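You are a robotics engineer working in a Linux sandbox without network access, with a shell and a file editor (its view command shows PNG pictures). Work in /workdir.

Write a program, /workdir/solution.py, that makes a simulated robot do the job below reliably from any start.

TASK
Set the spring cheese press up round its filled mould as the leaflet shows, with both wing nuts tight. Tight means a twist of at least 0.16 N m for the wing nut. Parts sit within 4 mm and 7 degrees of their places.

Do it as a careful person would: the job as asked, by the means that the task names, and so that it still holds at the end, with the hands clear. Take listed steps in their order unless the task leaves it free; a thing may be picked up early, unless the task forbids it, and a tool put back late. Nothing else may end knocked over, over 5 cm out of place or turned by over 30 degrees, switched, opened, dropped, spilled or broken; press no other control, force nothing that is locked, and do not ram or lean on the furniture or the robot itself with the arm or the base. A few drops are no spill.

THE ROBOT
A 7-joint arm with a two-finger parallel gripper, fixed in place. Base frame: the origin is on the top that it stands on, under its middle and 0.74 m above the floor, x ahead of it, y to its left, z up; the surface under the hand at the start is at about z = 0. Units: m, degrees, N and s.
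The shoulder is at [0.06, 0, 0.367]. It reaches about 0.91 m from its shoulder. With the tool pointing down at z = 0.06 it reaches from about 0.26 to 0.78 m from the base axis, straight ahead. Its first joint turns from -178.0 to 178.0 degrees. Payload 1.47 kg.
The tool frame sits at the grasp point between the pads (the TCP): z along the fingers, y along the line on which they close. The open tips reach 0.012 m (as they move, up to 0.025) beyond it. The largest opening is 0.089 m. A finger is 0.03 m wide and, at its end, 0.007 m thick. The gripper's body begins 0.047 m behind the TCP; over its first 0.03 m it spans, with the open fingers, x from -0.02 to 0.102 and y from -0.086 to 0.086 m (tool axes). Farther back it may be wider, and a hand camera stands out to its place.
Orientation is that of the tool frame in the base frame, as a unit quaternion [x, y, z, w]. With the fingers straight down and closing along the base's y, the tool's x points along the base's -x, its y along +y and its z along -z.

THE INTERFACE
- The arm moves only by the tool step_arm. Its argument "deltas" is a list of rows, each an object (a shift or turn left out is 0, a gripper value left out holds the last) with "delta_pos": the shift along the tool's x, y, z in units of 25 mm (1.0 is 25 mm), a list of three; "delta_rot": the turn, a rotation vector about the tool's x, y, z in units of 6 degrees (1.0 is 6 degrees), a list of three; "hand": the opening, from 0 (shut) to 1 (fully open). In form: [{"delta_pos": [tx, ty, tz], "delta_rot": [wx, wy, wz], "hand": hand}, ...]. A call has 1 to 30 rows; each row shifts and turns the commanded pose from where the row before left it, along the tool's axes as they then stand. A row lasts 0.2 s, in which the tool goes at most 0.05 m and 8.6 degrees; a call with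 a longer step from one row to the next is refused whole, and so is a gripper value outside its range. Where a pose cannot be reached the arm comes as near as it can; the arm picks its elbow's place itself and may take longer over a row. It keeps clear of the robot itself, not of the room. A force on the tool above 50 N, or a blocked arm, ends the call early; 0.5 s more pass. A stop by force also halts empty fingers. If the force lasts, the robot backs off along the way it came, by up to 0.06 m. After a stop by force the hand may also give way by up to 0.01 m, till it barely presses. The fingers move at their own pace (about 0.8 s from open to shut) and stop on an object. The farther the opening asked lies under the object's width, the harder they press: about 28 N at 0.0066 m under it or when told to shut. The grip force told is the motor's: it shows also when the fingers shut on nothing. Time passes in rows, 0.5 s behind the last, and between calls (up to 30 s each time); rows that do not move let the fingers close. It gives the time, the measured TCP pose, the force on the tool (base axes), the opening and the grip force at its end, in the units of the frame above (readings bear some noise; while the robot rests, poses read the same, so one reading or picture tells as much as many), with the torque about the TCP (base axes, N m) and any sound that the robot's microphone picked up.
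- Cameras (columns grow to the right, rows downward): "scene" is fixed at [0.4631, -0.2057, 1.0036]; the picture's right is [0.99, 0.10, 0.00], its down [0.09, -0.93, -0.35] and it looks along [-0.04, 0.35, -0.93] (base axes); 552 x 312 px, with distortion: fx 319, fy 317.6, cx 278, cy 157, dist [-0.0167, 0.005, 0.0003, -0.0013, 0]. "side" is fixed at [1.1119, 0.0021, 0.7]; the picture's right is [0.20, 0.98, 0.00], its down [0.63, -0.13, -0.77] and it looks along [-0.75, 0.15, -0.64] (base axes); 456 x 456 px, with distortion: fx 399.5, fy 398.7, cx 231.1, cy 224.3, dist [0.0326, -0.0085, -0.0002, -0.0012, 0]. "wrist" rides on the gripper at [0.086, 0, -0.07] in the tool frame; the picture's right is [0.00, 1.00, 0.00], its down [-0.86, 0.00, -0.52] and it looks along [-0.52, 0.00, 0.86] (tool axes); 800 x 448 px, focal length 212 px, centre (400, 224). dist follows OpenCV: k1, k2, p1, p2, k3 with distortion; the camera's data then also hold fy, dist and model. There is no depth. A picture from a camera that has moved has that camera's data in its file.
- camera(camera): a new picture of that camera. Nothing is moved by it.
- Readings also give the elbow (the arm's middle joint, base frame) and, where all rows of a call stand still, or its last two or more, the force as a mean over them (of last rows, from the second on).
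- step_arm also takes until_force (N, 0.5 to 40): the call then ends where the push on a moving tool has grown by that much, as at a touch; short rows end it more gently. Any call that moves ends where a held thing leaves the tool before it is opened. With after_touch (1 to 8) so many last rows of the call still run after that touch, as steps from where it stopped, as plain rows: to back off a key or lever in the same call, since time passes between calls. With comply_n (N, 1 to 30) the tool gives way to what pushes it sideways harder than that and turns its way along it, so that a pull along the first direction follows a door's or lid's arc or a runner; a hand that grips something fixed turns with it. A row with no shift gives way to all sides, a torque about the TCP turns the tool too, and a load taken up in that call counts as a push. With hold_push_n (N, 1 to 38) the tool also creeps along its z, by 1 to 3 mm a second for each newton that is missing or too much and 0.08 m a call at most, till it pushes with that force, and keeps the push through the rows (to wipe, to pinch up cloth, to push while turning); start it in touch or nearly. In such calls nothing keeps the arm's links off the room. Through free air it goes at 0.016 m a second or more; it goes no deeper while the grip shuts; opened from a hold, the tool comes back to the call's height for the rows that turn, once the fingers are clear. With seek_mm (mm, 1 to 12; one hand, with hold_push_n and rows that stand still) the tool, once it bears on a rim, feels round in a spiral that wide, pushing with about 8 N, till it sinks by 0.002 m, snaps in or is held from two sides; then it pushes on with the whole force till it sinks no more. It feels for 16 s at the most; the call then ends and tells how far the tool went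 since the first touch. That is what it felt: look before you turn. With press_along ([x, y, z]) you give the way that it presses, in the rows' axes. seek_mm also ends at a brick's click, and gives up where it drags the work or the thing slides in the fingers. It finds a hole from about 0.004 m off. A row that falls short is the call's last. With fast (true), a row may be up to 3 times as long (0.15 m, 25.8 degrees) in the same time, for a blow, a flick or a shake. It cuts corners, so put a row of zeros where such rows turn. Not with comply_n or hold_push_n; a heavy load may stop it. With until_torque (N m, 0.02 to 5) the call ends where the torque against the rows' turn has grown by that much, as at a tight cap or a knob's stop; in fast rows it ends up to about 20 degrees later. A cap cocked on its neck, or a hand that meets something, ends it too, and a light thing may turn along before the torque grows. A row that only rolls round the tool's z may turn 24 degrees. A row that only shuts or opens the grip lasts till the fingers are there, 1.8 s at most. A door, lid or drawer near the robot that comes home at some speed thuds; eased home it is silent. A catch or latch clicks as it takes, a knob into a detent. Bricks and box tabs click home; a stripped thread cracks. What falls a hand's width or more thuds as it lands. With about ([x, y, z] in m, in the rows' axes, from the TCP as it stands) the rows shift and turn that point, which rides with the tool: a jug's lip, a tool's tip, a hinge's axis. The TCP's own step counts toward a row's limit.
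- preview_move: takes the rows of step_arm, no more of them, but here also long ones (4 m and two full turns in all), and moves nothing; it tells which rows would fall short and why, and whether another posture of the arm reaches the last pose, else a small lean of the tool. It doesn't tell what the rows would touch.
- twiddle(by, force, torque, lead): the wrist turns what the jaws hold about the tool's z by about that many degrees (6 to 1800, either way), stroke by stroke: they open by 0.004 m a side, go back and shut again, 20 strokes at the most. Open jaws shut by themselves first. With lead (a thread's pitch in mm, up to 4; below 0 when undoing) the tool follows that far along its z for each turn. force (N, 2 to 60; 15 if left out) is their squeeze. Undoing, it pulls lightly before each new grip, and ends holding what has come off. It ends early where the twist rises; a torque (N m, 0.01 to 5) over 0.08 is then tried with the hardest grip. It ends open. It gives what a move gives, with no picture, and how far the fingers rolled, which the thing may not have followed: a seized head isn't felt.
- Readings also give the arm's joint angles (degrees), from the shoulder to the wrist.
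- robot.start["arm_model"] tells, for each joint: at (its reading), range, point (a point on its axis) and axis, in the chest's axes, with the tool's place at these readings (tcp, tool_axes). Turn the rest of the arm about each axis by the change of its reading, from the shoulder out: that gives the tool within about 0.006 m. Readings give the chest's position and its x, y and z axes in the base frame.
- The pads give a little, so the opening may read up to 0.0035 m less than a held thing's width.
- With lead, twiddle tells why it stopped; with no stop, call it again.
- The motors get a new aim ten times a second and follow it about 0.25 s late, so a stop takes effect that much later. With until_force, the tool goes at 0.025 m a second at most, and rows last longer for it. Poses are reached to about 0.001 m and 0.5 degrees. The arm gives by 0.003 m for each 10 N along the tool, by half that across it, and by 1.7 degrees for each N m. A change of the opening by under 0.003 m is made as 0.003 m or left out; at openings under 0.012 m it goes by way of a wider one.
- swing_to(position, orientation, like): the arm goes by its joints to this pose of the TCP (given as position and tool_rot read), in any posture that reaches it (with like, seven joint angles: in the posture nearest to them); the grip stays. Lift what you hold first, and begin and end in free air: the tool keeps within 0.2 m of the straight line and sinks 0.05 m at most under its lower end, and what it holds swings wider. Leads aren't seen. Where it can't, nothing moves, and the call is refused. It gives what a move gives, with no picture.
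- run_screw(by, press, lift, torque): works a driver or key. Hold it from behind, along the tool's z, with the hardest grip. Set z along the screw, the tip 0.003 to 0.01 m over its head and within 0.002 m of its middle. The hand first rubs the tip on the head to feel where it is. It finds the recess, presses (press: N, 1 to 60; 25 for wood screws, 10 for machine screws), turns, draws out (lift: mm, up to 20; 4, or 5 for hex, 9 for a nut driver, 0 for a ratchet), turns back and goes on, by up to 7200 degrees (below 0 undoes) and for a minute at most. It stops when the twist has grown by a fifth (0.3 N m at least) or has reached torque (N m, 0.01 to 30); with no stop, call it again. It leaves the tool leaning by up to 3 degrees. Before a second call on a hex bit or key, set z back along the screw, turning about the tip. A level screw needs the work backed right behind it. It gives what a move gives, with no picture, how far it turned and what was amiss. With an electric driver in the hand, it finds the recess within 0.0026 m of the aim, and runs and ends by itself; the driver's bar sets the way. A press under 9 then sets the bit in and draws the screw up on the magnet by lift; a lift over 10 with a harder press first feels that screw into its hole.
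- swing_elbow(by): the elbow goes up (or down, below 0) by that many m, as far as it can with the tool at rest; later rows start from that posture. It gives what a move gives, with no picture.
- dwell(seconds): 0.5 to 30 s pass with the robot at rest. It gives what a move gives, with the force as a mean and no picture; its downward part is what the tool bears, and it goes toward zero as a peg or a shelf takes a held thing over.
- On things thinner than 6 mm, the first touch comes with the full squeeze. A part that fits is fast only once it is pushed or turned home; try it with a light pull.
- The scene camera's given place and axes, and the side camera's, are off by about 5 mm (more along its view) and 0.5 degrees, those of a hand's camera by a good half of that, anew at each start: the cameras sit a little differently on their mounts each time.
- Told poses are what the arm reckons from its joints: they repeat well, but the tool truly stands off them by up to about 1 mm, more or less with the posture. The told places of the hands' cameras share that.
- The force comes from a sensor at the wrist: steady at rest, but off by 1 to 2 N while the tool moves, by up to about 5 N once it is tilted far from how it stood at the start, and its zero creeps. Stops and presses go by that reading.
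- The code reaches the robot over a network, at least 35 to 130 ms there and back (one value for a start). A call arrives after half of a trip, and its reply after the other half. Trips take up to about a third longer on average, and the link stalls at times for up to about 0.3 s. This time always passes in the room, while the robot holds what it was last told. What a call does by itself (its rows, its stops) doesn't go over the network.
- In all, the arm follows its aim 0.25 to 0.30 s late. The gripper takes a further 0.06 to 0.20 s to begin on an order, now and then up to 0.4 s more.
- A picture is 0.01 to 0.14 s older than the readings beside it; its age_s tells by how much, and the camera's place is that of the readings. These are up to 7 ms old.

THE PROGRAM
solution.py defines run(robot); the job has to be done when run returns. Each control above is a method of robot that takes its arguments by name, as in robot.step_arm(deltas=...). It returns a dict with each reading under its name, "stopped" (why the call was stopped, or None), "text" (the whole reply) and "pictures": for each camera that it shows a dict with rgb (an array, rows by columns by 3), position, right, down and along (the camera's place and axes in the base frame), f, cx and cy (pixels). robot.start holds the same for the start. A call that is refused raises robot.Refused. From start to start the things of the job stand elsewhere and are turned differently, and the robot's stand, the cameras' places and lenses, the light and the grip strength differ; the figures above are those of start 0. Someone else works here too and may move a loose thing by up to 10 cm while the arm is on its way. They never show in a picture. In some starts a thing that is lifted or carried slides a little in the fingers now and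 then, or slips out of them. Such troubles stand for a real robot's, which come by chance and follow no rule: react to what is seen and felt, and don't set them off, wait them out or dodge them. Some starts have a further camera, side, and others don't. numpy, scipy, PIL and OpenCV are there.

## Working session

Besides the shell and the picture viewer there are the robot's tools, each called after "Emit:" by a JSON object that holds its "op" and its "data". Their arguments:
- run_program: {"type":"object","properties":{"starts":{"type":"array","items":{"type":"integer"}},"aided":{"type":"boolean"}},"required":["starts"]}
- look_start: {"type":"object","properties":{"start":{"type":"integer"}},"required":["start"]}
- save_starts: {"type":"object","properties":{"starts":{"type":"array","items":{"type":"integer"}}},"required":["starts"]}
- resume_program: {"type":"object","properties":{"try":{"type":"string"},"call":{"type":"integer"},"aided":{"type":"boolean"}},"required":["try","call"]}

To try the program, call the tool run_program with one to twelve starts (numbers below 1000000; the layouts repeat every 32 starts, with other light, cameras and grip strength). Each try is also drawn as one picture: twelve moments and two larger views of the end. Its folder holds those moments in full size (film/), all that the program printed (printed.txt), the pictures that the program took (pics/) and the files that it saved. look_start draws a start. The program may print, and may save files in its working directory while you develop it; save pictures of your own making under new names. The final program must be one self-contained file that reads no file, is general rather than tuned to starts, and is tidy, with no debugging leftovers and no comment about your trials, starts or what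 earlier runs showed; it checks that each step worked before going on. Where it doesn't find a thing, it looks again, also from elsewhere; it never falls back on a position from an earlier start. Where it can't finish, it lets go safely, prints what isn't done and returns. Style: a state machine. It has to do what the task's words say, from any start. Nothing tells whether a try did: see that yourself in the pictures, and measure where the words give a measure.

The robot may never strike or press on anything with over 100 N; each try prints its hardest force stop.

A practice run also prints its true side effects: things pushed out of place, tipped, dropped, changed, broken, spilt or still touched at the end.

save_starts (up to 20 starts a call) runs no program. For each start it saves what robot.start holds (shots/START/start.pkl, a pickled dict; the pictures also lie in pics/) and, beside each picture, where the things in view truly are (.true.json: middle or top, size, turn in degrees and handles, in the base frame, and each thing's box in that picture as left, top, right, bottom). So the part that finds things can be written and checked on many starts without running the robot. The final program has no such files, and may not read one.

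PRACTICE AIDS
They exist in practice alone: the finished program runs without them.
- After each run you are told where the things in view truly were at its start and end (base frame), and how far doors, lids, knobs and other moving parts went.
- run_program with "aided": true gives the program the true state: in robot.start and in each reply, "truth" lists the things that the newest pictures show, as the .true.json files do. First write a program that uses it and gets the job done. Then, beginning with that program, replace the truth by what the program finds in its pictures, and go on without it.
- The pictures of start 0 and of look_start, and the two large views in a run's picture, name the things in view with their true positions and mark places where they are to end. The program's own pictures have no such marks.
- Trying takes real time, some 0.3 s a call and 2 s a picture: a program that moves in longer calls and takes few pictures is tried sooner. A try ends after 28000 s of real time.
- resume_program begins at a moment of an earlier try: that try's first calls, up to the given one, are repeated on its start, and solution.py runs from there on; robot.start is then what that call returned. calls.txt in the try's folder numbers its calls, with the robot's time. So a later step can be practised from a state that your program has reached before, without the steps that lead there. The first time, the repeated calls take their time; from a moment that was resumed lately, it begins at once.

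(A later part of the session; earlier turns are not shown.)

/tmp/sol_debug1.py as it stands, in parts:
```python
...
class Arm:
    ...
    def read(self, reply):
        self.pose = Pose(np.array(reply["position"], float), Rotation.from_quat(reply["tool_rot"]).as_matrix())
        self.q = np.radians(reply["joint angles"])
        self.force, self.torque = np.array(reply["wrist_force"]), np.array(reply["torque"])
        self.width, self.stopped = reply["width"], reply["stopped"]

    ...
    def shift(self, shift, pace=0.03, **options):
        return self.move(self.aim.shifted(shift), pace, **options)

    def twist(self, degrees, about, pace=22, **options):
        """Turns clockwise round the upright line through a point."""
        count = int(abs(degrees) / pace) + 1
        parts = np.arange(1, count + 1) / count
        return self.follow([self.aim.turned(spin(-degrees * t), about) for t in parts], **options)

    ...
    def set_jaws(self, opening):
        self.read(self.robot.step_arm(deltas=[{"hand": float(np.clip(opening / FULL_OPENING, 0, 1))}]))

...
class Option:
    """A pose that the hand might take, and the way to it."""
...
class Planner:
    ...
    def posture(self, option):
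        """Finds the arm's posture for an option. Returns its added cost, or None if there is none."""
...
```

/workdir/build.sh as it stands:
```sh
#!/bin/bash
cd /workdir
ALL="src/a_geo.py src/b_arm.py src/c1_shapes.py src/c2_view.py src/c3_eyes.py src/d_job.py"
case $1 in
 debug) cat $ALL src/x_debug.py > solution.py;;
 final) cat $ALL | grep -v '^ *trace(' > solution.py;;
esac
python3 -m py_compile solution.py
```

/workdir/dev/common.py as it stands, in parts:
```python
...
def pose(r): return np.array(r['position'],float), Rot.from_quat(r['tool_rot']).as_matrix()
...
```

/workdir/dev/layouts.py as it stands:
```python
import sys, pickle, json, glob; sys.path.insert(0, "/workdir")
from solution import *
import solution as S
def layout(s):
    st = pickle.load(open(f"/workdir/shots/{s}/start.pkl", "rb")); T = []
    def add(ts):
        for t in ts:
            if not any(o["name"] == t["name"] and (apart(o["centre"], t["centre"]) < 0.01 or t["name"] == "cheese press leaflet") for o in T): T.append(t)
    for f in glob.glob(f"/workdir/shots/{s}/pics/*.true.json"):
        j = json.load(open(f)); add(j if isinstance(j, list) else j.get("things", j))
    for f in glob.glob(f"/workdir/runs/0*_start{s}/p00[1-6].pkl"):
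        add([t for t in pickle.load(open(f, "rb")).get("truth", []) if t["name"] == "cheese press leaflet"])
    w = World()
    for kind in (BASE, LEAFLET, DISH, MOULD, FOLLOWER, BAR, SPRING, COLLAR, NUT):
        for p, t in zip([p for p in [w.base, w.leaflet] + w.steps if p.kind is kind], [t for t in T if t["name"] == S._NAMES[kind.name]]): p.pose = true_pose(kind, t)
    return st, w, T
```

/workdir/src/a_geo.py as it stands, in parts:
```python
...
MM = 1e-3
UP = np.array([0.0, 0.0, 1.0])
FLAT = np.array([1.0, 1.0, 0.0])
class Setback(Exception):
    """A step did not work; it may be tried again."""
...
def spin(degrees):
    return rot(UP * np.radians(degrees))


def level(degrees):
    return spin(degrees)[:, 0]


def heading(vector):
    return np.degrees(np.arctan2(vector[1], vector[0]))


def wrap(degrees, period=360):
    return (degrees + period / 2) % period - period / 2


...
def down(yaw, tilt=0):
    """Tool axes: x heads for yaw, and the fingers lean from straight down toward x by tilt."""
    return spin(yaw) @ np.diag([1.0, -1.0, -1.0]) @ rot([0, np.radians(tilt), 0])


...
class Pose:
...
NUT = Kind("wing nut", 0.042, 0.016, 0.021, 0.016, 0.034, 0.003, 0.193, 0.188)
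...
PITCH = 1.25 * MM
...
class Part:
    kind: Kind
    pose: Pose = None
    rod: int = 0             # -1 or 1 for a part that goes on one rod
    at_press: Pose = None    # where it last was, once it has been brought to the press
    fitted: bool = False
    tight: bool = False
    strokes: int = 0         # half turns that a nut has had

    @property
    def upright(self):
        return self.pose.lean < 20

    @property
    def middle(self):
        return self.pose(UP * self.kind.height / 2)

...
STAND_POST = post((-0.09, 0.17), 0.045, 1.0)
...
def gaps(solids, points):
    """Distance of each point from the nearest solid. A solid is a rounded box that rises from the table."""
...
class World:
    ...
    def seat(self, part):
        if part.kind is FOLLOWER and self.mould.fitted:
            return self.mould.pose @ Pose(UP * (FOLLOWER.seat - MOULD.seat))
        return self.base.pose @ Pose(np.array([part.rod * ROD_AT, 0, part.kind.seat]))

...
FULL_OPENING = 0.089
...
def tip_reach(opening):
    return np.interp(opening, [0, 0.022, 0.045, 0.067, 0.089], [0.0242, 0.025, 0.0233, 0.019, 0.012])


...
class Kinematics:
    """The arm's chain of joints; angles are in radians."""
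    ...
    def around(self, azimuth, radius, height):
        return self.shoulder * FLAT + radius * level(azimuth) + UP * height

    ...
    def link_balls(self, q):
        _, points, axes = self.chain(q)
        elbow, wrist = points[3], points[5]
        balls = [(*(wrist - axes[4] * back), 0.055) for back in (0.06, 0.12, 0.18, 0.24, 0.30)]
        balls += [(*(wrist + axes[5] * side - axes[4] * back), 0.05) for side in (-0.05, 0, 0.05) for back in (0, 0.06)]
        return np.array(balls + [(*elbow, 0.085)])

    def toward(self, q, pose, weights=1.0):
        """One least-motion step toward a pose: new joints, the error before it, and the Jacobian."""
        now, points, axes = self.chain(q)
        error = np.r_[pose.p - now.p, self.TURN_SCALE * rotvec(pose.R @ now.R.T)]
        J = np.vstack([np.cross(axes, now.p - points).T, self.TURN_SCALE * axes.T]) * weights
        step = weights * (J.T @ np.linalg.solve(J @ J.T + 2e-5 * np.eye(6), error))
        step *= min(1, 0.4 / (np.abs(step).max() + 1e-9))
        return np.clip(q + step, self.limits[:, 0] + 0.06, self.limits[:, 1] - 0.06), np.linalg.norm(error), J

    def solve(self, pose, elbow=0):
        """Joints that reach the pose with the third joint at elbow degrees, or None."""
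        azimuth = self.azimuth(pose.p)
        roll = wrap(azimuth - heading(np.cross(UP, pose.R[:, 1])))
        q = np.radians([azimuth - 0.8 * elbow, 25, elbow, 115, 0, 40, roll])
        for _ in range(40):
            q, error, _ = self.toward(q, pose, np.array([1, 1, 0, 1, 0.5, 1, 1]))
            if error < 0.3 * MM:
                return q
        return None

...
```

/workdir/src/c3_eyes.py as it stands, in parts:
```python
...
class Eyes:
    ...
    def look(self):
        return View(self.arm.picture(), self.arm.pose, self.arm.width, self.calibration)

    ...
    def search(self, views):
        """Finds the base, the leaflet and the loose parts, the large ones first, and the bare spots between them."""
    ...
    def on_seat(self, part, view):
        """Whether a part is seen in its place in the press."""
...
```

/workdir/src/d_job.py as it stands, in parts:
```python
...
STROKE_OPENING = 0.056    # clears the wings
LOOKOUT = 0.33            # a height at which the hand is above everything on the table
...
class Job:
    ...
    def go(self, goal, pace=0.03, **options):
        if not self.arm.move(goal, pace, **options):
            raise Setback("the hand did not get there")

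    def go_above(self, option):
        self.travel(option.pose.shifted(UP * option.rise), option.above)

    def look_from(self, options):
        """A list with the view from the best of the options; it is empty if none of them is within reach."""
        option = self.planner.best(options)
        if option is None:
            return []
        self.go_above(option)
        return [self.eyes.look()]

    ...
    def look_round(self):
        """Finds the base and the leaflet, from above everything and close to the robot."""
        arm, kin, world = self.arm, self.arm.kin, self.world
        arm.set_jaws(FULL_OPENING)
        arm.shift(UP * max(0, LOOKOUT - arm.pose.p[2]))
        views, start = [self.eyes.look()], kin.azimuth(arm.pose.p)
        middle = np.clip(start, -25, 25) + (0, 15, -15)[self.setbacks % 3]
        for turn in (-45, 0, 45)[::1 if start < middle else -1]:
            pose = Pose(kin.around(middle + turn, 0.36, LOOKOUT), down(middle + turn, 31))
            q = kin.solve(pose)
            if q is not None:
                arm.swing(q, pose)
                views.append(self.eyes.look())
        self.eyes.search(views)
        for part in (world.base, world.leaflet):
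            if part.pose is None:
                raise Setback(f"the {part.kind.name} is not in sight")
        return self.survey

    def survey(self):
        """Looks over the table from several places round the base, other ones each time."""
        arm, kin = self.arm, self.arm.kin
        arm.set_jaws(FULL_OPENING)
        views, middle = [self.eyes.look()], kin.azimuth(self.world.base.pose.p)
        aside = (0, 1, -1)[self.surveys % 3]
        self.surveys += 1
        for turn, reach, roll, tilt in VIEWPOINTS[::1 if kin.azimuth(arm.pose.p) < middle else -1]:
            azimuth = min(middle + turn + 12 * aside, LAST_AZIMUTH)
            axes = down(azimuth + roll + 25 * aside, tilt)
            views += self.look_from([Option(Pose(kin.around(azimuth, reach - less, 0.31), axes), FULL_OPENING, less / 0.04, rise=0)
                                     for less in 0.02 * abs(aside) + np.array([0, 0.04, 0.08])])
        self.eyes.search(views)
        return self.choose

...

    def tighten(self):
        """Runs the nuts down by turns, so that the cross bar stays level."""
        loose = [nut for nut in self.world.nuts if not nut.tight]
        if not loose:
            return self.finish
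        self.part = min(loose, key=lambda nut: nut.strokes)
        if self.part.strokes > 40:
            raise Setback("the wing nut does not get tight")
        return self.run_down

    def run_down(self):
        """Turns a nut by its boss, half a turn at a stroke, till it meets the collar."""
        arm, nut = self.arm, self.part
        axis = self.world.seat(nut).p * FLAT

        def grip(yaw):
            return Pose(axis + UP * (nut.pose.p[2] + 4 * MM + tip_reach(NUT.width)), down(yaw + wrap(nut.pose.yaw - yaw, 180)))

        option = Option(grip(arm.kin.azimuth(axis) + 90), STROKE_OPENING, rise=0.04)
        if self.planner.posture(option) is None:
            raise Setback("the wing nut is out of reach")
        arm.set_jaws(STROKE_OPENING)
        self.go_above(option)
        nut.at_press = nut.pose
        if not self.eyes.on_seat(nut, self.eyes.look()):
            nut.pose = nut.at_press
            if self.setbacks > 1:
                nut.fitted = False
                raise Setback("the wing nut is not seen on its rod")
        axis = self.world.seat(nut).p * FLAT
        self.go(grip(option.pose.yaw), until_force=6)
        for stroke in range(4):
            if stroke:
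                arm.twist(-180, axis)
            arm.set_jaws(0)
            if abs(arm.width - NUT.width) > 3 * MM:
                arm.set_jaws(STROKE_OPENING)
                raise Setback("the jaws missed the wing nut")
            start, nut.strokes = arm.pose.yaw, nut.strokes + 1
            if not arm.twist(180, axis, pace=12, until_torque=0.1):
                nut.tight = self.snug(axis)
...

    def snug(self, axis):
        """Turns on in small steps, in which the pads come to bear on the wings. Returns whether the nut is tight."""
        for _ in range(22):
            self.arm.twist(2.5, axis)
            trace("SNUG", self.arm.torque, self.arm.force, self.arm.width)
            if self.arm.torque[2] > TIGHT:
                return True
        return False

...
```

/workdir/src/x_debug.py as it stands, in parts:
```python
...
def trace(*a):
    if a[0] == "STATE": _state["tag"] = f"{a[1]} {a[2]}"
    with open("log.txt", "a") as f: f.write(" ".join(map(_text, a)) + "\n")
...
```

```bash
cd /workdir && tail -n 75 runs/019_start0/log.txt | cut -c1-220
```

```text
STROKE 1 [-0.03 -0.09  0.02] [ 2.4  1.9 -0.2] 0.016 False 180
  461.6 set_jaws p [0.3616 0.3991 0.2141] e [-0.5  0.1  0.2] [ 0.2 -0.2 -0.1] F [-0.3  0.3 -0.2] T [-0.07 -0.05  0.  ] w 0.0559 [ 70  15 -18 119   6  47 174]   
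  464.0 follow p [0.3619 0.3993 0.2144] e [-0.4  0.2  0.5] [-0.1  0.1  0.2] F [-0.1  0.2  0. ] T [-0.05 -0.02  0.02] w 0.0559 [ 51  14   2 119  -1  47  -1]   
  465.4 set_jaws p [0.3621 0.3991 0.2144] e [-0.2 -0.   0.5] [-0.1  0.1 -0.1] F [0.6 0.1 0. ] T [-0.07 -0.01  0.01] w 0.016 [ 51  14   2 119  -1  47  -1]   
  469.6 follow p [0.3621 0.3991 0.2138] e [-0.   0.1 -0.1] [-0.1  0.1 -0.1] F [-0.8  0.5  0.1] T [-0.07 -0.08  0.02] w 0.016 [ 71  15 -19 119   7  47 173]   [('until_torque', 0.1)]
STROKE 1 [-0.07 -0.08  0.02] [-0.8  0.5  0.1] 0.016 False 180
  470.8 set_jaws p [0.3623 0.3989 0.2139] e [ 0.2 -0.1  0. ] [-0.1  0.1 -0.1] F [-0.5  0.3 -0.1] T [-0.07 -0.09  0.02] w 0.0555 [ 71  15 -19 119   7  47 173]   
  473.2 follow p [0.362  0.3986 0.2139] e [-0.2 -0.5  0. ] [ 0.1 -0.1  0. ] F [-0.1 -0.1  0. ] T [-0.01 -0.04  0.01] w 0.0555 [ 52  14   1 119   0  47  -2]   
  474.8 set_jaws p [0.362  0.3986 0.2139] e [-0.2 -0.5  0. ] [ 0.1 -0.1 -0.1] F [ 0.5 -0.3 -0.2] T [-0.07 -0.04  0.01] w 0.016 [ 52  14   1 119   0  47  -1]   
  479.4 follow p [0.3624 0.3992 0.2134] e [ 0.3  0.2 -0.5] [-0.1 -0.1  0.2] F [0.7 1.4 0.1] T [-0.04 -0.11 -0.02] w 0.016 [ 69  15 -17 119   6  47 174]   [('until_torque', 0.1)]
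STROKE 1 [-0.04 -0.11 -0.02] [0.7 1.4 0.1] 0.016 False 180
  481.6 set_jaws p [0.3622 0.3992 0.2137] e [ 0.1  0.2 -0.2] [-0.2 -0.2  0.2] F [-0.2  0.  -0.3] T [-0.02 -0.03  0.  ] w 0.0555 [ 69  15 -17 119   6  47 174]   
  484.0 follow p [0.3623 0.3991 0.214 ] e [ 0.  -0.1  0.1] [0.1 0.1 0. ] F [-0.2  0.1  0. ] T [-0.03 -0.05  0.01] w 0.0555 [ 49  14   4 119  -1  47  -1]   
  485.4 set_jaws p [0.3622 0.3988 0.2139] e [-0.1 -0.4  0. ] [0.1 0.1 0. ] F [0.3 0.2 0. ] T [-0.08 -0.03  0.01] w 0.016 [ 49  14   4 119  -1  47  -1]   
  491.6 follow p [0.3622 0.3992 0.2131] e [ 0.1  0.2 -0.8] [-0.2  0.2 -0.1] F [ 0.9  1.1 -0.2] T [-0.03 -0.04  0.05] w 0.016 [ 70  15 -18 119   6  47 174]   [('until_torque', 0.1)]
STROKE 1 [-0.03 -0.04  0.05] [ 0.9  1.1 -0.2] 0.016 False 180
  493.6 set_jaws p [0.3618 0.3988 0.2139] e [-0.3 -0.2  0. ] [0.1 0.1 0. ] F [-0.1  0.  -0.2] T [-0.02 -0.03  0.01] w 0.0562 [ 70  15 -18 119   6  47 174]   
  494.6 follow p [0.3614 0.3984 0.2536] e [-0.7 -0.6 -0.3] [0.1 0.1 0. ] F [-0.2  0.4 -0.2] T [-0.09 -0.03  0.01] w 0.0562 [ 70  11 -18 117   4  53 175]   
STATE tighten wing nut
STATE run_down wing nut
  495.4 set_jaws p [0.3616 0.3987 0.2536] e [-0.5 -0.3 -0.3] [0.1 0.1 0. ] F [-0.2  0.5 -0.2] T [-0.1  -0.04  0.01] w 0.0562 [ 70  11 -18 117   4  53 175]   
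SETBACK there is no clear way for the arm
STATE recover wing nut
  496.5 rest p [0.3616 0.3987 0.2536] e [-0.5 -0.3 -0.3] [0.1 0.1 0. ] F [ 0.   0.6 -0.3] T [-0.11 -0.02  0.01] w 0.0562 [ 70  11 -18 117   4  53 175]   
  497.3 follow p [0.3622 0.3991 0.2635] e [0.6 0.4 0.5] [-0.1 -0.1 -0. ] F [-0.3  0.1 -0.2] T [-0.03 -0.04  0.  ] w 0.0562 [ 70  10 -18 116   4  54 175]   
STATE survey wing nut
  498.5 set_jaws p [0.3622 0.3992 0.2635] e [0.6 0.5 0.5] [0. 0. 0.] F [-0.3  0.   0. ] T [-0.01 -0.05  0.  ] w 0.0889 [ 70  10 -18 116   4  54 175]   
  PIC 68 
SETBACK there is no clear way for the arm
STATE recover wing nut
  499.7 rest p [0.3622 0.3992 0.2635] e [0.6 0.5 0.5] [0. 0. 0.] F [-0.3  0.  -0.1] T [-0.02 -0.05  0.01] w 0.0889 [ 70  10 -18 116   4  54 175]   
  500.5 follow p [0.3622 0.3992 0.2635] e [0. 0. 0.] [0. 0. 0.] F [-0.4 -0.2 -0.1] T [ 0.01 -0.06  0.  ] w 0.0889 [ 70  10 -18 116   4  54 175]   
STATE survey wing nut
  501.4 set_jaws p [0.3622 0.3992 0.2635] e [0. 0. 0.] [0. 0. 0.] F [-0.3  0.  -0.2] T [-0.02 -0.05  0.01] w 0.0889 [ 70  10 -18 116   4  54 175]   
  PIC 69 
SETBACK there is no clear way for the arm
STATE recover wing nut
  502.5 rest p [0.3622 0.3992 0.2635] e [0. 0. 0.] [0. 0. 0.] F [-0.1  0.  -0.2] T [-0.02 -0.03  0.01] w 0.0889 [ 70  10 -18 116   4  54 175]   
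  503.4 follow p [0.3622 0.3992 0.2635] e [0. 0. 0.] [0. 0. 0.] F [-0.2  0.1 -0.1] T [-0.03 -0.03  0.01] w 0.0889 [ 70  10 -18 116   4  54 175]   
STATE survey wing nut
  504.2 set_jaws p [0.3622 0.3992 0.2635] e [0. 0. 0.] [0. 0. 0.] F [-0.2  0.1 -0.1] T [-0.03 -0.04  0.01] w 0.0889 [ 70  10 -18 116   4  54 175]   
  PIC 70 
SETBACK there is no clear way for the arm
STATE recover wing nut
  505.3 rest p [0.3622 0.3992 0.2635] e [0. 0. 0.] [0. 0. 0.] F [-0.3  0.   0. ] T [-0.01 -0.05  0.01] w 0.0889 [ 70  10 -18 116   4  54 175]   
  506.1 follow p [0.3622 0.3992 0.2635] e [0. 0. 0.] [0. 0. 0.] F [ 0.  -0.1 -0.1] T [ 0.01 -0.01  0.01] w 0.0889 [ 70  10 -18 116   4  54 175]   
STATE survey wing nut
  506.9 set_jaws p [0.3622 0.3992 0.2635] e [0. 0. 0.] [0. 0. 0.] F [-0.1  0.  -0.3] T [-0.01 -0.02  0.01] w 0.0889 [ 70  10 -18 116   4  54 175]   
  PIC 71 
SETBACK there is no clear way for the arm
STATE recover wing nut
  508.1 rest p [0.3622 0.3992 0.2635] e [0. 0. 0.] [0. 0. 0.] F [-0.2  0.  -0.1] T [-0.01 -0.03  0.01] w 0.0889 [ 70  10 -18 116   4  54 175]   
  508.9 follow p [0.3622 0.3992 0.2635] e [0. 0. 0.] [0. 0. 0.] F [-0.3  0.1 -0.1] T [-0.03 -0.05  0.01] w 0.0889 [ 70  10 -18 116   4  54 175]   
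STATE survey wing nut
  509.7 set_jaws p [0.3622 0.3992 0.2635] e [0. 0. 0.] [0. 0. 0.] F [-0.1  0.  -0.1] T [-0.01 -0.01  0.01] w 0.0889 [ 70  10 -18 116   4  54 175]   
  PIC 72 
SETBACK there is no clear way for the arm
STATE recover wing nut
  510.9 rest p [0.3622 0.3992 0.2635] e [0. 0. 0.] [0. 0. 0.] F [-0.2  0.  -0.1] T [-0.02 -0.04  0.01] w 0.0889 [ 70  10 -18 116   4  54 175]   
  511.7 follow p [0.3622 0.3992 0.2635] e [0. 0. 0.] [0. 0. 0.] F [-0.2  0.  -0.1] T [-0.01 -0.04  0.01] w 0.0889 [ 70  10 -18 116   4  54 175]   
STATE survey wing nut
  512.5 set_jaws p [0.3622 0.3992 0.2635] e [0. 0. 0.] [0. 0. 0.] F [-0.2  0.1 -0.2] T [-0.04 -0.03  0.01] w 0.0889 [ 70  10 -18 116   4  54 175]   
  PIC 73 
SETBACK there is no clear way for the arm
STATE recover wing nut
  513.7 rest p [0.3622 0.3992 0.2635] e [0. 0. 0.] [0. 0. 0.] F [-0.2  0.  -0.3] T [-0.01 -0.03  0.01] w 0.0889 [ 70  10 -18 116   4  54 175]   
  514.6 follow p [0.3622 0.3992 0.2635] e [0. 0. 0.] [0. 0. 0.] F [-0.1  0.1  0. ] T [-0.03 -0.03  0.02] w 0.0889 [ 70  10 -18 116   4  54 175]   
STATE survey wing nut
  515.4 set_jaws p [0.3622 0.3992 0.2635] e [0. 0. 0.] [0. 0. 0.] F [-0.2  0.2  0. ] T [-0.04 -0.03  0.01] w 0.0889 [ 70  10 -18 116   4  54 175]   
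  PIC 74 
SETBACK there is no clear way for the arm
STATE finish wing nut
  516.5 rest p [0.3622 0.3992 0.2635] e [0. 0. 0.] [0. 0. 0.] F [-0.4  0.1  0. ] T [-0.03 -0.06  0.01] w 0.0889 [ 70  10 -18 116   4  54 175]   
  517.4 follow p [0.3622 0.3992 0.2635] e [0. 0. 0.] [0. 0. 0.] F [-0.3  0.1 -0.1] T [-0.03 -0.05  0.01] w 0.0889 [ 70  10 -18 116   4  54 175]   
  518.4 follow p [0.3616 0.3985 0.3197] e [-0.6 -0.7 -0.3] [0. 0. 0.] F [-0.2  0.   0. ] T [-0.03 -0.04  0.02] w 0.0889 [ 80   7 -28 111   4  63 176]   
```

View /workdir/runs/019_start0/film.png

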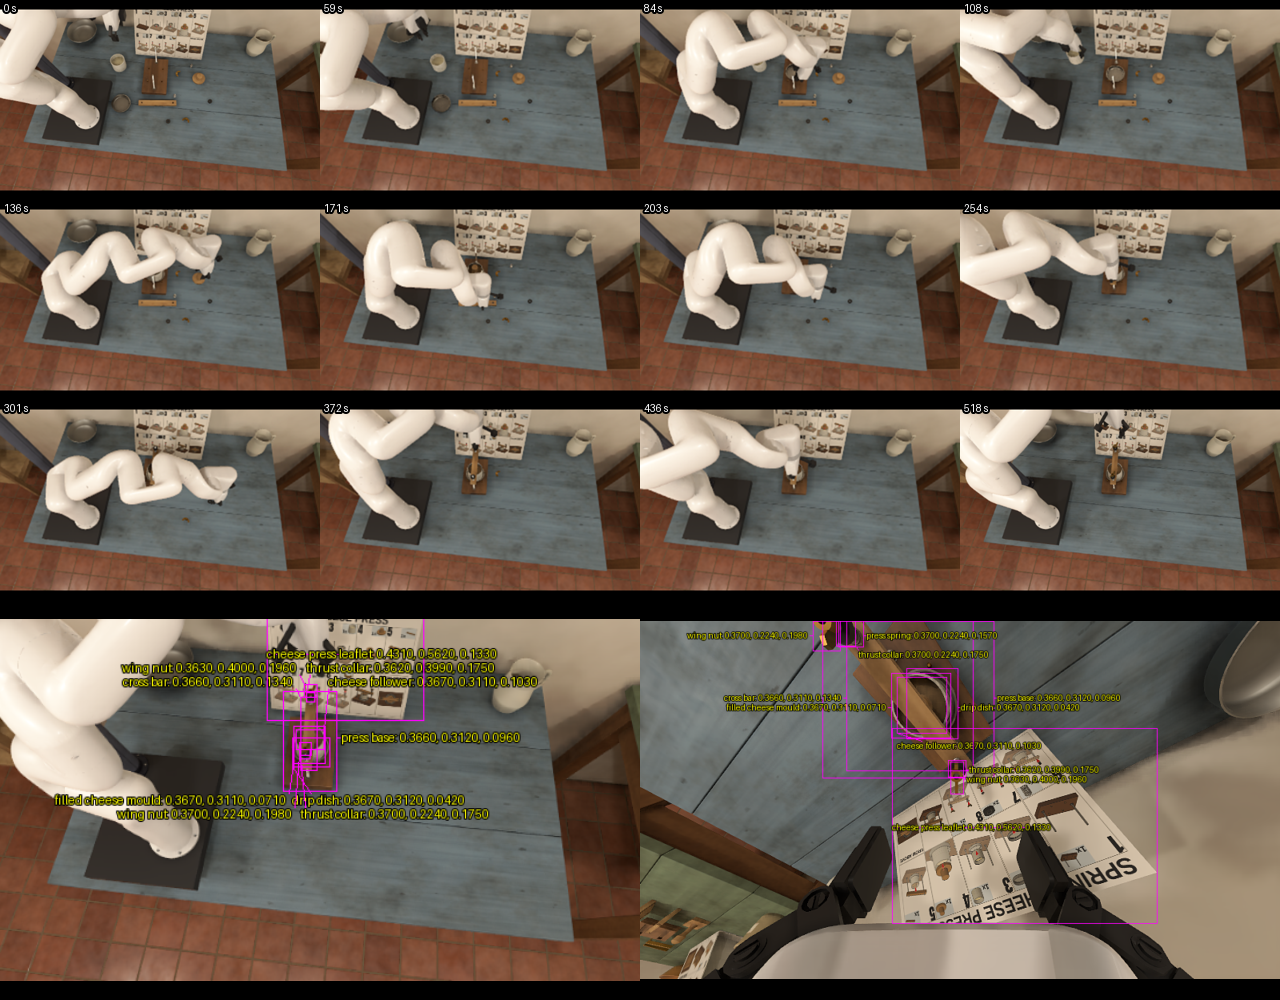

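```bash
cd /workdir && cat > /tmp/lr.py <<'E'
import sys; sys.path.insert(0,'/workdir/dev')
from layouts import *
st,w,T=layout(9); kin=Kinematics(st)
print(np.degrees(kin.limits).round())
for r,z,tilt in ((0.36,0.33,31),(0.38,0.33,20),(0.38,0.40,20),(0.40,0.36,20),(0.36,0.33,0),(0.36,0.42,15),(0.43,0.31,31),(0.35,0.31,31)):
    for az in (-70,-45):
        q=kin.solve(Pose(kin.around(az,r,z),down(az,tilt))); L=kin.link_balls(q)
        print(r,z,tilt,az,np.degrees(q).round(), 'elbow',L[-1,:3].round(3),'post gap',round((gaps([STAND_POST],L[:,:3])-L[:,3]).min()*1e3))
for s in range(32):
    st,w,T=layout(s); kin=Kinematics(st); q=np.radians(st['joint angles']); L=kin.link_balls(q)
    d=None
    if w.leaflet.pose:
        n=w.leaflet.pose.R[:,1]; d=(w.leaflet.pose([0,0.12,0])-kin.shoulder)@n; 
    print(s,round((gaps([STAND_POST],L[:,:3])-L[:,3]).min()*1e3), d and (round(d,2), round(heading(n))), end='; ')
E
python3 /tmp/lr.py
```

```text
[[-175.  175.]
 [-116.  118.]
 [-175.  175.]
 [  -3.  181.]
 [-175.  175.]
 [ -95.  178.]
 [-175.  175.]]
0.36 0.33 31 -70 [-70. -44.   0. 165.  -0.  28.   0.] elbow [0.004 0.155 0.615] post gap -35
0.36 0.33 31 -45 [-45. -44.   0. 165.  -0.  28.   0.] elbow [-0.057  0.116  0.615] post gap -67
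0.38 0.33 20 -70 [-70. -32.   0. 152.  -0.  39.   0.] elbow [0.022 0.103 0.644] post gap 1
0.38 0.33 20 -45 [-45. -32.   0. 152.  -0.  39.   0.] elbow [-0.018  0.078  0.644] post gap -13
0.38 0.4 20 -70 [-70. -35.   0. 143.   0.  52.   0.] elbow [0.017 0.118 0.637] post gap -11
0.38 0.4 20 -45 [-45. -35.   0. 143.   0.  52.   0.] elbow [-0.029  0.089  0.637] post gap -28
0.4 0.36 20 -70 [-70. -29.   0. 146.  -0.  44.   0.] elbow [0.027 0.091 0.649] post gap 11
0.4 0.36 20 -45 [-45. -29.   0. 146.  -0.  44.   0.] elbow [-0.009  0.069  0.649] post gap 0
0.36 0.33 0 -70 [-70. -21.   0. 138.   0.  64.   0.] elbow [0.04  0.054 0.659] post gap 45
0.36 0.33 0 -45 [-45. -21.   0. 138.   0.  64.   0.] elbow [0.019 0.041 0.659] post gap 39
0.36 0.42 15 -70 [-70. -36.   0. 138.   0.  63.   0.] elbow [0.016 0.121 0.636] post gap -13
0.36 0.42 15 -45 [-45. -36.   0. 138.   0.  63.   0.] elbow [-0.031  0.091  0.636] post gap -31
0.43 0.31 31 -70 [-70. -23.   0. 156.  -0.  16.   0.] elbow [0.037 0.063 0.657] post gap 36
0.43 0.31 31 -45 [-45. -23.   0. 156.  -0.  16.   0.] elbow [0.013 0.047 0.657] post gap 30
0.35 0.31 31 -70 [-70. -45.   0. 169.  -0.  24.   0.] elbow [0.002 0.158 0.613] post gap -37
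0.35 0.31 31 -45 [-45. -45.   0. 169.  -0.  24.   0.] elbow [-0.059  0.119  0.613] post gap -70
0 91 (np.float64(0.68), 90); 1 22 (np.float64(0.64), -2); 2 131 (np.float64(0.59), 90); 3 253 (np.float64(0.69), 90); 4 161 (np.float64(0.58), 89); 5 85 (np.float64(0.6), 50); 6 70 (np.float64(0.51), 48); 7 86 (np.float64(0.52), 90); 8 117 (np.float64(0.62), 93); 9 39 (np.float64(0.49), 45); 10 158 (np.float64(0.59), 95); 11 248 (np.float64(0.58), 44); 12 95 (np.float64(0.51), 0); 13 235 (np.float64(0.53), 91); 14 119 (np.float64(0.69), 90); 15 93 (np.float64(0.7), 86); 16 238 None; 17 117 (np.float64(0.65), 89); 18 102 (np.float64(0.49), 90); 19 229 None; 20 248 (np.float64(0.64), 44); 21 100 (np.float64(0.61), 2); 22 171 (np.float64(0.63), 0); 23 141 None; 24 67 None; 25 101 None; 26 198 (np.float64(0.54), 46); 27 78 None; 28 92 (np.float64(0.68), 88); 29 127 None; 30 182 (np.float64(0.53), 86); 31 295 (np.float64(0.61), -44); 
```

```bash
cd /workdir && cat > dev/ed.py <<'E'
class Ed:
    def __init__(self, name): self.p = f"/workdir/src/{name}.py"; self.s = open(self.p).read()
    def rep(self, a, b):
        assert self.s.count(a) == 1, (self.s.count(a), a)
        self.s = self.s.replace(a, b); open(self.p, "w").write(self.s)
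    def between(self, a, b, new):
        i = self.s.index(a); j = self.s.index(b, i + 1)
        self.s = self.s[:i] + new + self.s[j:]; open(self.p, "w").write(self.s)
E
python3 - <<'E'
import sys; sys.path.insert(0,'/workdir/dev')
from ed import Ed
a=Ed('a_geo')
a.rep("[(*elbow, 0.085)]","[(*elbow, 0.115)]")
a.rep('''        return np.clip(q + step, self.limits[:, 0] + 0.06, self.limits[:, 1] - 0.06), np.linalg.norm(error), J
''','''        low, high = np.minimum(self.limits[:, 0] + 0.06, q), np.maximum(self.limits[:, 1] - 0.06, q)
        return np.clip(q + step, low, high), np.linalg.norm(error), J
''')
a.rep('''        q = np.radians([azimuth - 0.8 * elbow, 25, elbow, 115, 0, 40, roll])
''','''        q = np.radians(np.clip([azimuth - 0.8 * elbow, 25, elbow, 115, 0, 40, roll], -170, 170))
''')
a.rep("    strokes: int = 0         # half turns that a nut has had\n","    turned: float = 0        # degrees by which a nut has been run down\n")
d=Ed('d_job')
d.rep('''        middle = np.clip(start, -25, 25) + (0, 15, -15)[self.setbacks % 3]
''','''        middle, roll = np.clip(start, -25, 25) + (0, 15, -15)[self.setbacks % 3], np.copysign(155, arm.q[6])
''')
d.rep("Pose(kin.around(middle + turn, 0.36, LOOKOUT), down(middle + turn, 31))","Pose(kin.around(middle + turn, 0.38, LOOKOUT), down(middle + turn - roll))")
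d.rep('''            axes = down(azimuth + roll + 25 * aside, tilt)
            views += self.look_from([Option(Pose(kin.around(azimuth, reach - less, 0.31), axes), FULL_OPENING, less / 0.04, rise=0)
                                     for less in 0.02 * abs(aside) + np.array([0, 0.04, 0.08])])
''','''            pose = Pose(kin.around(azimuth, reach, 0.31), down(azimuth + roll + 25 * aside, tilt))
            views += self.look_from([Option(pose, FULL_OPENING, rise=0)])
''')
d.between("    def tighten(self):","    def snug(self",'''    def tighten(self):
        """Runs the nuts down by turns, so that the cross bar stays level."""
        loose = [nut for nut in self.world.nuts if not nut.tight]
        if not loose:
            return self.finish
        self.part = min(loose, key=lambda nut: nut.turned)
        if self.part.turned > 20 * 360:
            raise Setback("the wing nut does not get tight")
        return self.run_down

    def run_down(self):
        """Turns a nut by its boss, about half a turn at a stroke, till it meets the collar."""
        arm, nut = self.arm, self.part
        azimuth = arm.kin.azimuth(self.world.seat(nut).p)

        def grip(yaw):
            height = nut.pose.p[2] + 4 * MM + tip_reach(NUT.width)
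            return Pose(self.world.seat(nut).p * FLAT + UP * height, down(yaw + wrap(nut.pose.yaw - yaw, 180)))

        option = Option(grip(azimuth + 45), STROKE_OPENING, rise=0.04)
        if self.planner.posture(option) is None:
            raise Setback("the wing nut is out of reach")
        arm.set_jaws(STROKE_OPENING)
        self.go_above(option)
        nut.at_press = nut.pose
        if not self.eyes.on_seat(nut, self.eyes.look()):
            nut.pose = nut.at_press
            if self.setbacks > 1:
                nut.fitted = False
                raise Setback("the wing nut is not seen on its rod")
        self.go(grip(option.pose.yaw), until_force=6)
        axis = arm.aim.p * FLAT
        for stroke in range(4):
            if stroke:
                arm.twist(-180, axis)
            arm.set_jaws(0)
            if abs(arm.width - NUT.width) > 3 * MM:
                arm.set_jaws(STROKE_OPENING)
                raise Setback("the jaws missed the wing nut")
            start = wrap(arm.aim.yaw - azimuth)
            free = arm.twist(start + 90, axis, pace=12, until_torque=0.1)
            nut.tight = not free and self.snug(axis)
            turned = start - wrap(arm.pose.yaw - azimuth)
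            trace("STROKE", nut.rod, arm.torque, arm.force, arm.width, nut.tight, round(turned))
            nut.pose, nut.turned = Pose(nut.pose.p - UP * PITCH * turned / 360, spin(arm.pose.yaw)), nut.turned + turned
            axis = axis + arm.force * FLAT * 0.03 * MM
            arm.set_jaws(STROKE_OPENING)
            if not free:
                break
        arm.shift(UP * 0.04)
        return self.tighten

''')
E
./build.sh debug
```

```text
(no output)
```

Emit:
{"op": "run_program", "data": {"starts": [0,9,4,11], "aided": true}}

```text
start 0: the program ran to its end; ended at 732 s after 429 calls; force stops 0; side effects: none; picture: runs/020_start0/film.png
truly, at the start (base frame, m): press base middle [0.367, 0.312, 0.096], turned -88.0 degrees; drip dish middle [0.193, 0.119, 0.01], turned 16.0 degrees; filled cheese mould middle [0.135, 0.369, 0.036], turned -176.0 degrees; cheese follower middle [0.628, 0.33, 0.022], turned 28.0 degrees; cross bar middle [0.399, 0.145, 0.009], turned 6.0 degrees; press spring middle [0.579, 0.409, 0.014], turned 105.0 degrees; thrust collar middle [0.469, 0.046, 0.005], turned -141.0 degrees; press spring middle [0.493, 0.198, 0.014], turned -140.0 degrees; thrust collar middle [0.698, 0.19, 0.005], turned -28.0 degrees; wing nut middle [0.567, 0.064, 0.008], turned -16.0 degrees; wing nut middle [0.499, 0.351, 0.008], turned 73.0 degrees; cheese press leaflet middle [0.431, 0.562, 0.133], turned 0.0 degrees
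truly, at the end (base frame, m): press base middle [0.365, 0.312, 0.096], turned -88.0 degrees; drip dish middle [0.366, 0.311, 0.042], turned -1.0 degrees; filled cheese mould middle [0.365, 0.311, 0.071], turned 156.0 degrees; cheese follower middle [0.365, 0.311, 0.103], turned 29.0 degrees; cross bar middle [0.365, 0.311, 0.134], turned 91.0 degrees; press spring middle [0.367, 0.224, 0.157], turned 69.0 degrees; thrust collar middle [0.363, 0.4, 0.175], turned -141.0 degrees; press spring middle [0.363, 0.399, 0.157], turned -141.0 degrees; thrust collar middle [0.367, 0.223, 0.175], turned -57.0 degrees; wing nut middle [0.362, 0.399, 0.191], turned -169.0 degrees; wing nut middle [0.367, 0.224, 0.191], turned -176.0 degrees; cheese press leaflet middle [0.431, 0.562, 0.133], turned 0.0 degrees
The press is set up, and both wing nuts are tight.

start 9: the program ran to its end; ended at 521 s after 358 calls; force stops 0; side effects: none; picture: runs/020_start9/film.png
truly, at the start (base frame, m): press base middle [0.338, -0.095, 0.096], turned -39.0 degrees; drip dish middle [0.094, -0.185, 0.01], turned -47.0 degrees; filled cheese mould middle [0.209, 0.064, 0.036], turned -156.0 degrees; cheese follower middle [0.648, -0.26, 0.022], turned 130.0 degrees; cross bar middle [0.125, -0.306, 0.009], turned -134.0 degrees; press spring middle [0.484, -0.247, 0.014], turned -160.0 degrees; thrust collar middle [0.218, -0.352, 0.005], turned -166.0 degrees; press spring middle [0.503, -0.177, 0.014], turned -17.0 degrees; thrust collar middle [0.401, -0.251, 0.005], turned 79.0 degrees; wing nut middle [0.421, -0.379, 0.008], turned 30.0 degrees; wing nut middle [0.438, -0.29, 0.008], turned -33.0 degrees
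truly, at the end (base frame, m): press base middle [0.338, -0.095, 0.096], turned -39.0 degrees; drip dish middle [0.338, -0.095, 0.042], turned -28.0 degrees; filled cheese mould middle [0.337, -0.095, 0.071], turned -137.0 degrees; cheese follower middle [0.337, -0.095, 0.103], turned 151.0 degrees; cross bar middle [0.338, -0.096, 0.134], turned -40.0 degrees; press spring middle [0.27, -0.039, 0.157], turned -154.0 degrees; thrust collar middle [0.269, -0.04, 0.176], turned -40.0 degrees; press spring middle [0.406, -0.15, 0.157], turned 3.0 degrees; thrust collar middle [0.405, -0.151, 0.175], turned 172.0 degrees; wing nut middle [0.421, -0.379, 0.008], turned 30.0 degrees; wing nut middle [0.27, -0.039, 0.199], turned 179.0 degrees; cheese press leaflet middle [0.514, 0.075, 0.133], turned -45.0 degrees
carry: the cross bar has slipped
pick: there is no clear way for the arm
survey: there is no clear way for the arm
survey: there is no clear way for the arm
survey: there is no clear way for the arm
survey: there is no clear way for the arm
survey: there is no clear way for the arm
survey: there is no clear way for the arm
survey: there is no clear way for the arm
Not done: wing nut not fitted, wing nut not tight, wing nut not tight

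start 4: the program ran to its end; ended at 879 s after 508 calls; force stops 0; side effects: none; picture: runs/020_start4/film.png
truly, at the start (base frame, m): press base middle [0.419, 0.202, 0.096], turned 7.0 degrees; drip dish middle [0.2, 0.026, 0.01], turned 17.0 degrees; filled cheese mould middle [0.152, 0.274, 0.036], turned 138.0 degrees; cheese follower middle [0.693, 0.107, 0.022], turned 94.0 degrees; cross bar middle [0.393, 0.063, 0.009], turned -6.0 degrees; press spring middle [0.621, 0.286, 0.014], turned 140.0 degrees; thrust collar middle [0.394, 0.322, 0.005], turned -46.0 degrees; press spring middle [0.648, -0.049, 0.014], turned 125.0 degrees; thrust collar middle [0.609, 0.184, 0.005], turned 89.0 degrees; wing nut middle [0.405, 0.003, 0.008], turned -25.0 degrees; wing nut middle [0.589, 0.107, 0.008], turned -132.0 degrees
truly, at the end (base frame, m): press base middle [0.416, 0.202, 0.096], turned 6.0 degrees; drip dish middle [0.416, 0.203, 0.042], turned 123.0 degrees; filled cheese mould middle [0.417, 0.202, 0.071], turned 36.0 degrees; cheese follower middle [0.417, 0.203, 0.103], turned 145.0 degrees; cross bar middle [0.417, 0.202, 0.134], turned 6.0 degrees; press spring middle [0.329, 0.193, 0.157], turned -152.0 degrees; thrust collar middle [0.504, 0.211, 0.175], turned 65.0 degrees; press spring middle [0.504, 0.211, 0.157], turned -151.0 degrees; thrust collar middle [0.329, 0.192, 0.175], turned -175.0 degrees; wing nut middle [0.329, 0.192, 0.191], turned -65.0 degrees; wing nut middle [0.504, 0.211, 0.191], turned 97.0 degrees; cheese press leaflet middle [0.414, 0.458, 0.133], turned -1.0 degrees
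carry: the cross bar has slipped
The press is set up, and both wing nuts are tight.

start 11: the program ran to its end; ended at 790 s after 458 calls; force stops 0; side effects: none; picture: runs/020_start11/film.png
truly, at the start (base frame, m): press base middle [0.469, -0.176, 0.096], turned -42.0 degrees; drip dish middle [0.214, -0.113, 0.01], turned -78.0 degrees; filled cheese mould middle [0.375, 0.075, 0.036], turned -41.0 degrees; cheese follower middle [0.676, -0.34, 0.022], turned -156.0 degrees; cross bar middle [0.416, -0.471, 0.009], turned 143.0 degrees; press spring middle [0.339, -0.243, 0.014], turned -88.0 degrees; thrust collar middle [0.627, -0.429, 0.005], turned -12.0 degrees; press spring middle [0.451, -0.015, 0.014], turned 41.0 degrees; thrust collar middle [0.64, -0.174, 0.005], turned 113.0 degrees; wing nut middle [0.389, -0.288, 0.008], turned -24.0 degrees; wing nut middle [0.74, -0.243, 0.008], turned 49.0 degrees; cheese press leaflet middle [0.642, 0.063, 0.133], turned -46.0 degrees
truly, at the end (base frame, m): press base middle [0.468, -0.176, 0.096], turned -42.0 degrees; drip dish middle [0.467, -0.176, 0.042], turned -94.0 degrees; filled cheese mould middle [0.468, -0.176, 0.071], turned -129.0 degrees; cheese follower middle [0.469, -0.176, 0.103], turned 161.0 degrees; cross bar middle [0.469, -0.175, 0.134], turned 137.0 degrees; press spring middle [0.533, -0.235, 0.157], turned -21.0 degrees; thrust collar middle [0.403, -0.117, 0.175], turned 71.0 degrees; press spring middle [0.404, -0.117, 0.157], turned 25.0 degrees; thrust collar middle [0.533, -0.234, 0.175], turned 160.0 degrees; wing nut middle [0.533, -0.235, 0.191], turned 58.0 degrees; wing nut middle [0.403, -0.116, 0.191], turned 59.0 degrees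; cheese press leaflet middle [0.642, 0.063, 0.133], turned -46.0 degrees
The press is set up, and both wing nuts are tight.
```

```bash
cd /workdir && cat > dev/summ.py <<'E'
import sys, re, glob, numpy as np
for run in sorted(glob.glob(f"/workdir/runs/{sys.argv[1]}*")):
    try: L = open(run + "/log.txt").read().split("\n")
    except FileNotFoundError: continue
    tag, probes, out, t = "", [], [], 0; fmax = (0, ""); tq = []
    for i, l in enumerate(L):
        if l.startswith("STATE"):
            tag = l[6:]
            if tag.startswith("enter"): probes.append([tag[6:9], 0])
            if tag.startswith(("inspect", "relocate")): out.append(f"{t} {tag}")
        m = re.match(r"  ([\d.]+) (follow|swing|set_jaws|rest) .* F \[([^\]]*)\] T \[([^\]]*)\]", l)
        if m:
            t = m[1]; f = np.linalg.norm(np.array(m[3].split(), float))
            if f > fmax[0]: fmax = (round(f, 1), f"{t} {tag}")
            if "thud" in l or "crack" in l: out.append(f"{t} {tag} SOUND " + l[-90:])
        if l.startswith("LOWER"): probes[-1][1] += 1
        if l.startswith("SETBACK"): out.append(f"{t} {tag}: {l}")
        if l.startswith("STROKE") and "True" in l: tq.append(re.search(r"\[([^\]]*)\]", l)[1].split()[2])
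        m = re.match(r"  (FIT|HAND) (.*) q ([\d.]+) (err \[([^\]]*)\] yaw (\S+) lean (\d+)/(\d+))?", l)
        if m:
            bad = m[4] and (np.linalg.norm(np.array(m[5].split(), float)[:2]) > 3 or abs(float(m[5].split()[2])) > 4 or abs(float(m[6])) > 8 or abs(int(m[7]) - int(m[8])) > 5)
            if bad or float(m[3]) < 0.28: out.append(f"{t} {tag}: {l.strip()}")
        m = re.match(r"    (.*?) (NONE|err \[([^\]]*)\] yaw (\S+) lean (\d+)/(\d+))", l)
        if m and (tag.startswith("survey") or m[1] in ("base", "leaflet")) and (m[2] == "NONE" or np.linalg.norm(np.array(m[3].split(), float)) > 6 or abs(int(m[5]) - int(m[6])) > 5 or abs(float(m[4])) > 15): out.append(f"{t} {tag}: {l.strip()}")
    print(run.split("/")[-1], "probes", " ".join(f"{a}{b}" for a, b in probes if b > 1) or "-", "| maxF", fmax, "| torques", tq)
    for o in out[:int(sys.argv[2]) if len(sys.argv) > 2 else 12]: print("    ", o[:170])
E
python3 dev/summ.py 020; grep -n -B14 -m1 "no clear way" runs/020_start9/log.txt | cut -c1-200
```

```text
020_start0 probes - | maxF (np.float64(5.8), '628.5 run_down wing nut') | torques ['0.24', '0.26']
020_start11 probes win2 | maxF (np.float64(8.2), '425.9 start_thread wing nut') | torques ['0.24', '0.25']
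     12.1 look_round None: leaflet err [ 5.2 -6.6  0. ] yaw 0.0 lean 0/0
     267.2 align spring: HAND spring q 0.42 err [-0.3 -0.6 -4.7] yaw 0.0 lean 0/0
     268.9 align spring: HAND spring q 0.43 err [-0.2 -0.7 -5.3] yaw 0.0 lean 0/1
     354.2 relocate wing nut
020_start4 probes win2 | maxF (np.float64(7.6), '766.0 run_down wing nut') | torques ['0.24', '0.24']
     185.3 carry cross bar: SETBACK the cross bar has slipped
     421.8 relocate wing nut
020_start9 probes spr5 spr3 win2 | maxF (np.float64(4.5), '311.1 lower spring') | torques []
     183.4 carry cross bar: SETBACK the cross bar has slipped
     200.4 survey cross bar: cross bar err [-1.2 -0.5  0.2] yaw 0.4 lean 0/180
     233.5 pick cross bar: FIT cross bar q 0.82 err [-1.4 -0.4 -0.2] yaw 0.4 lean 0/180
     237.1 pick cross bar: FIT cross bar q 0.80 err [-1.5  0.2 -0.3] yaw 0.4 lean 0/180
     251.0 align cross bar: HAND cross bar q 0.71 err [-1.2 -0.5 -0.3] yaw 0.3 lean 0/180
     252.3 align cross bar: HAND cross bar q 0.71 err [-1.3 -0.8 -1. ] yaw 0.3 lean 0/180
     264.2 check_fit cross bar: FIT cross bar q 0.73 err [-1.2 -1.3  0.1] yaw 0.4 lean 0/180
     497.6 pick wing nut: SETBACK there is no clear way for the arm
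     501.0 survey wing nut: SETBACK there is no clear way for the arm
     503.8 survey wing nut: SETBACK there is no clear way for the arm
     506.7 survey wing nut: SETBACK there is no clear way for the arm
     509.6 survey wing nut: SETBACK there is no clear way for the arm
536-LOWER 1.3 0.0 [ 0.2705 -0.0391  0.1886] [2.4 1.6 2.7]
537-STATE start_thread wing nut
538-  493.7 follow p [ 0.2701 -0.0395  0.2153] e [0. 0. 0.] [0. 0. 0.] F [ 0.8 -0.9  1. ] T [ 0.05  0.   -0.02] w 0.016 [-19 -49  10 174  10  55 -18] stopped in row 7: the arm was blocked (arm near th
539-  495.1 set_jaws p [ 0.2699 -0.0395  0.2151] e [-0.2  0.  -0.2] [0. 0. 0.] F [ 0.  -0.6  0.6] T [ 0.08  0.01 -0.01] w 0.0565 [-19 -49  10 174  10  55 -18]   
540-  496.1 follow p [ 0.27   -0.0396  0.256 ] e [-0.1 -0.1  0.7] [ 0.  -0.1 -0. ] F [ 0.4 -0.7  0.9] T [0.11 0.06 0.  ] w 0.0565 [-18 -54   7 170   7  64 -17]   
541-STATE check_fit wing nut
542-  PIC 66 
543-  FIT base q 0.56 err [-1.5 -0.1 -0.4] yaw -0.4 lean 0/0
544-  FIT wing nut q 0.61 err [-1.  -1.1 -1.8] yaw 0.7 lean 0/0
545-STATE note_fit wing nut
546-STATE choose wing nut
547-STATE plan wing nut
548-STATE pick wing nut
549-  497.6 set_jaws p [ 0.27   -0.0398  0.2559] e [-0.1 -0.3  0.6] [ 0.  -0.1 -0. ] F [ 0.2 -0.2  0.6] T [ 0.04  0.03 -0.01] w 0.0532 [-18 -54   7 170   7  64 -17]   
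550:SETBACK there is no clear way for the arm
```

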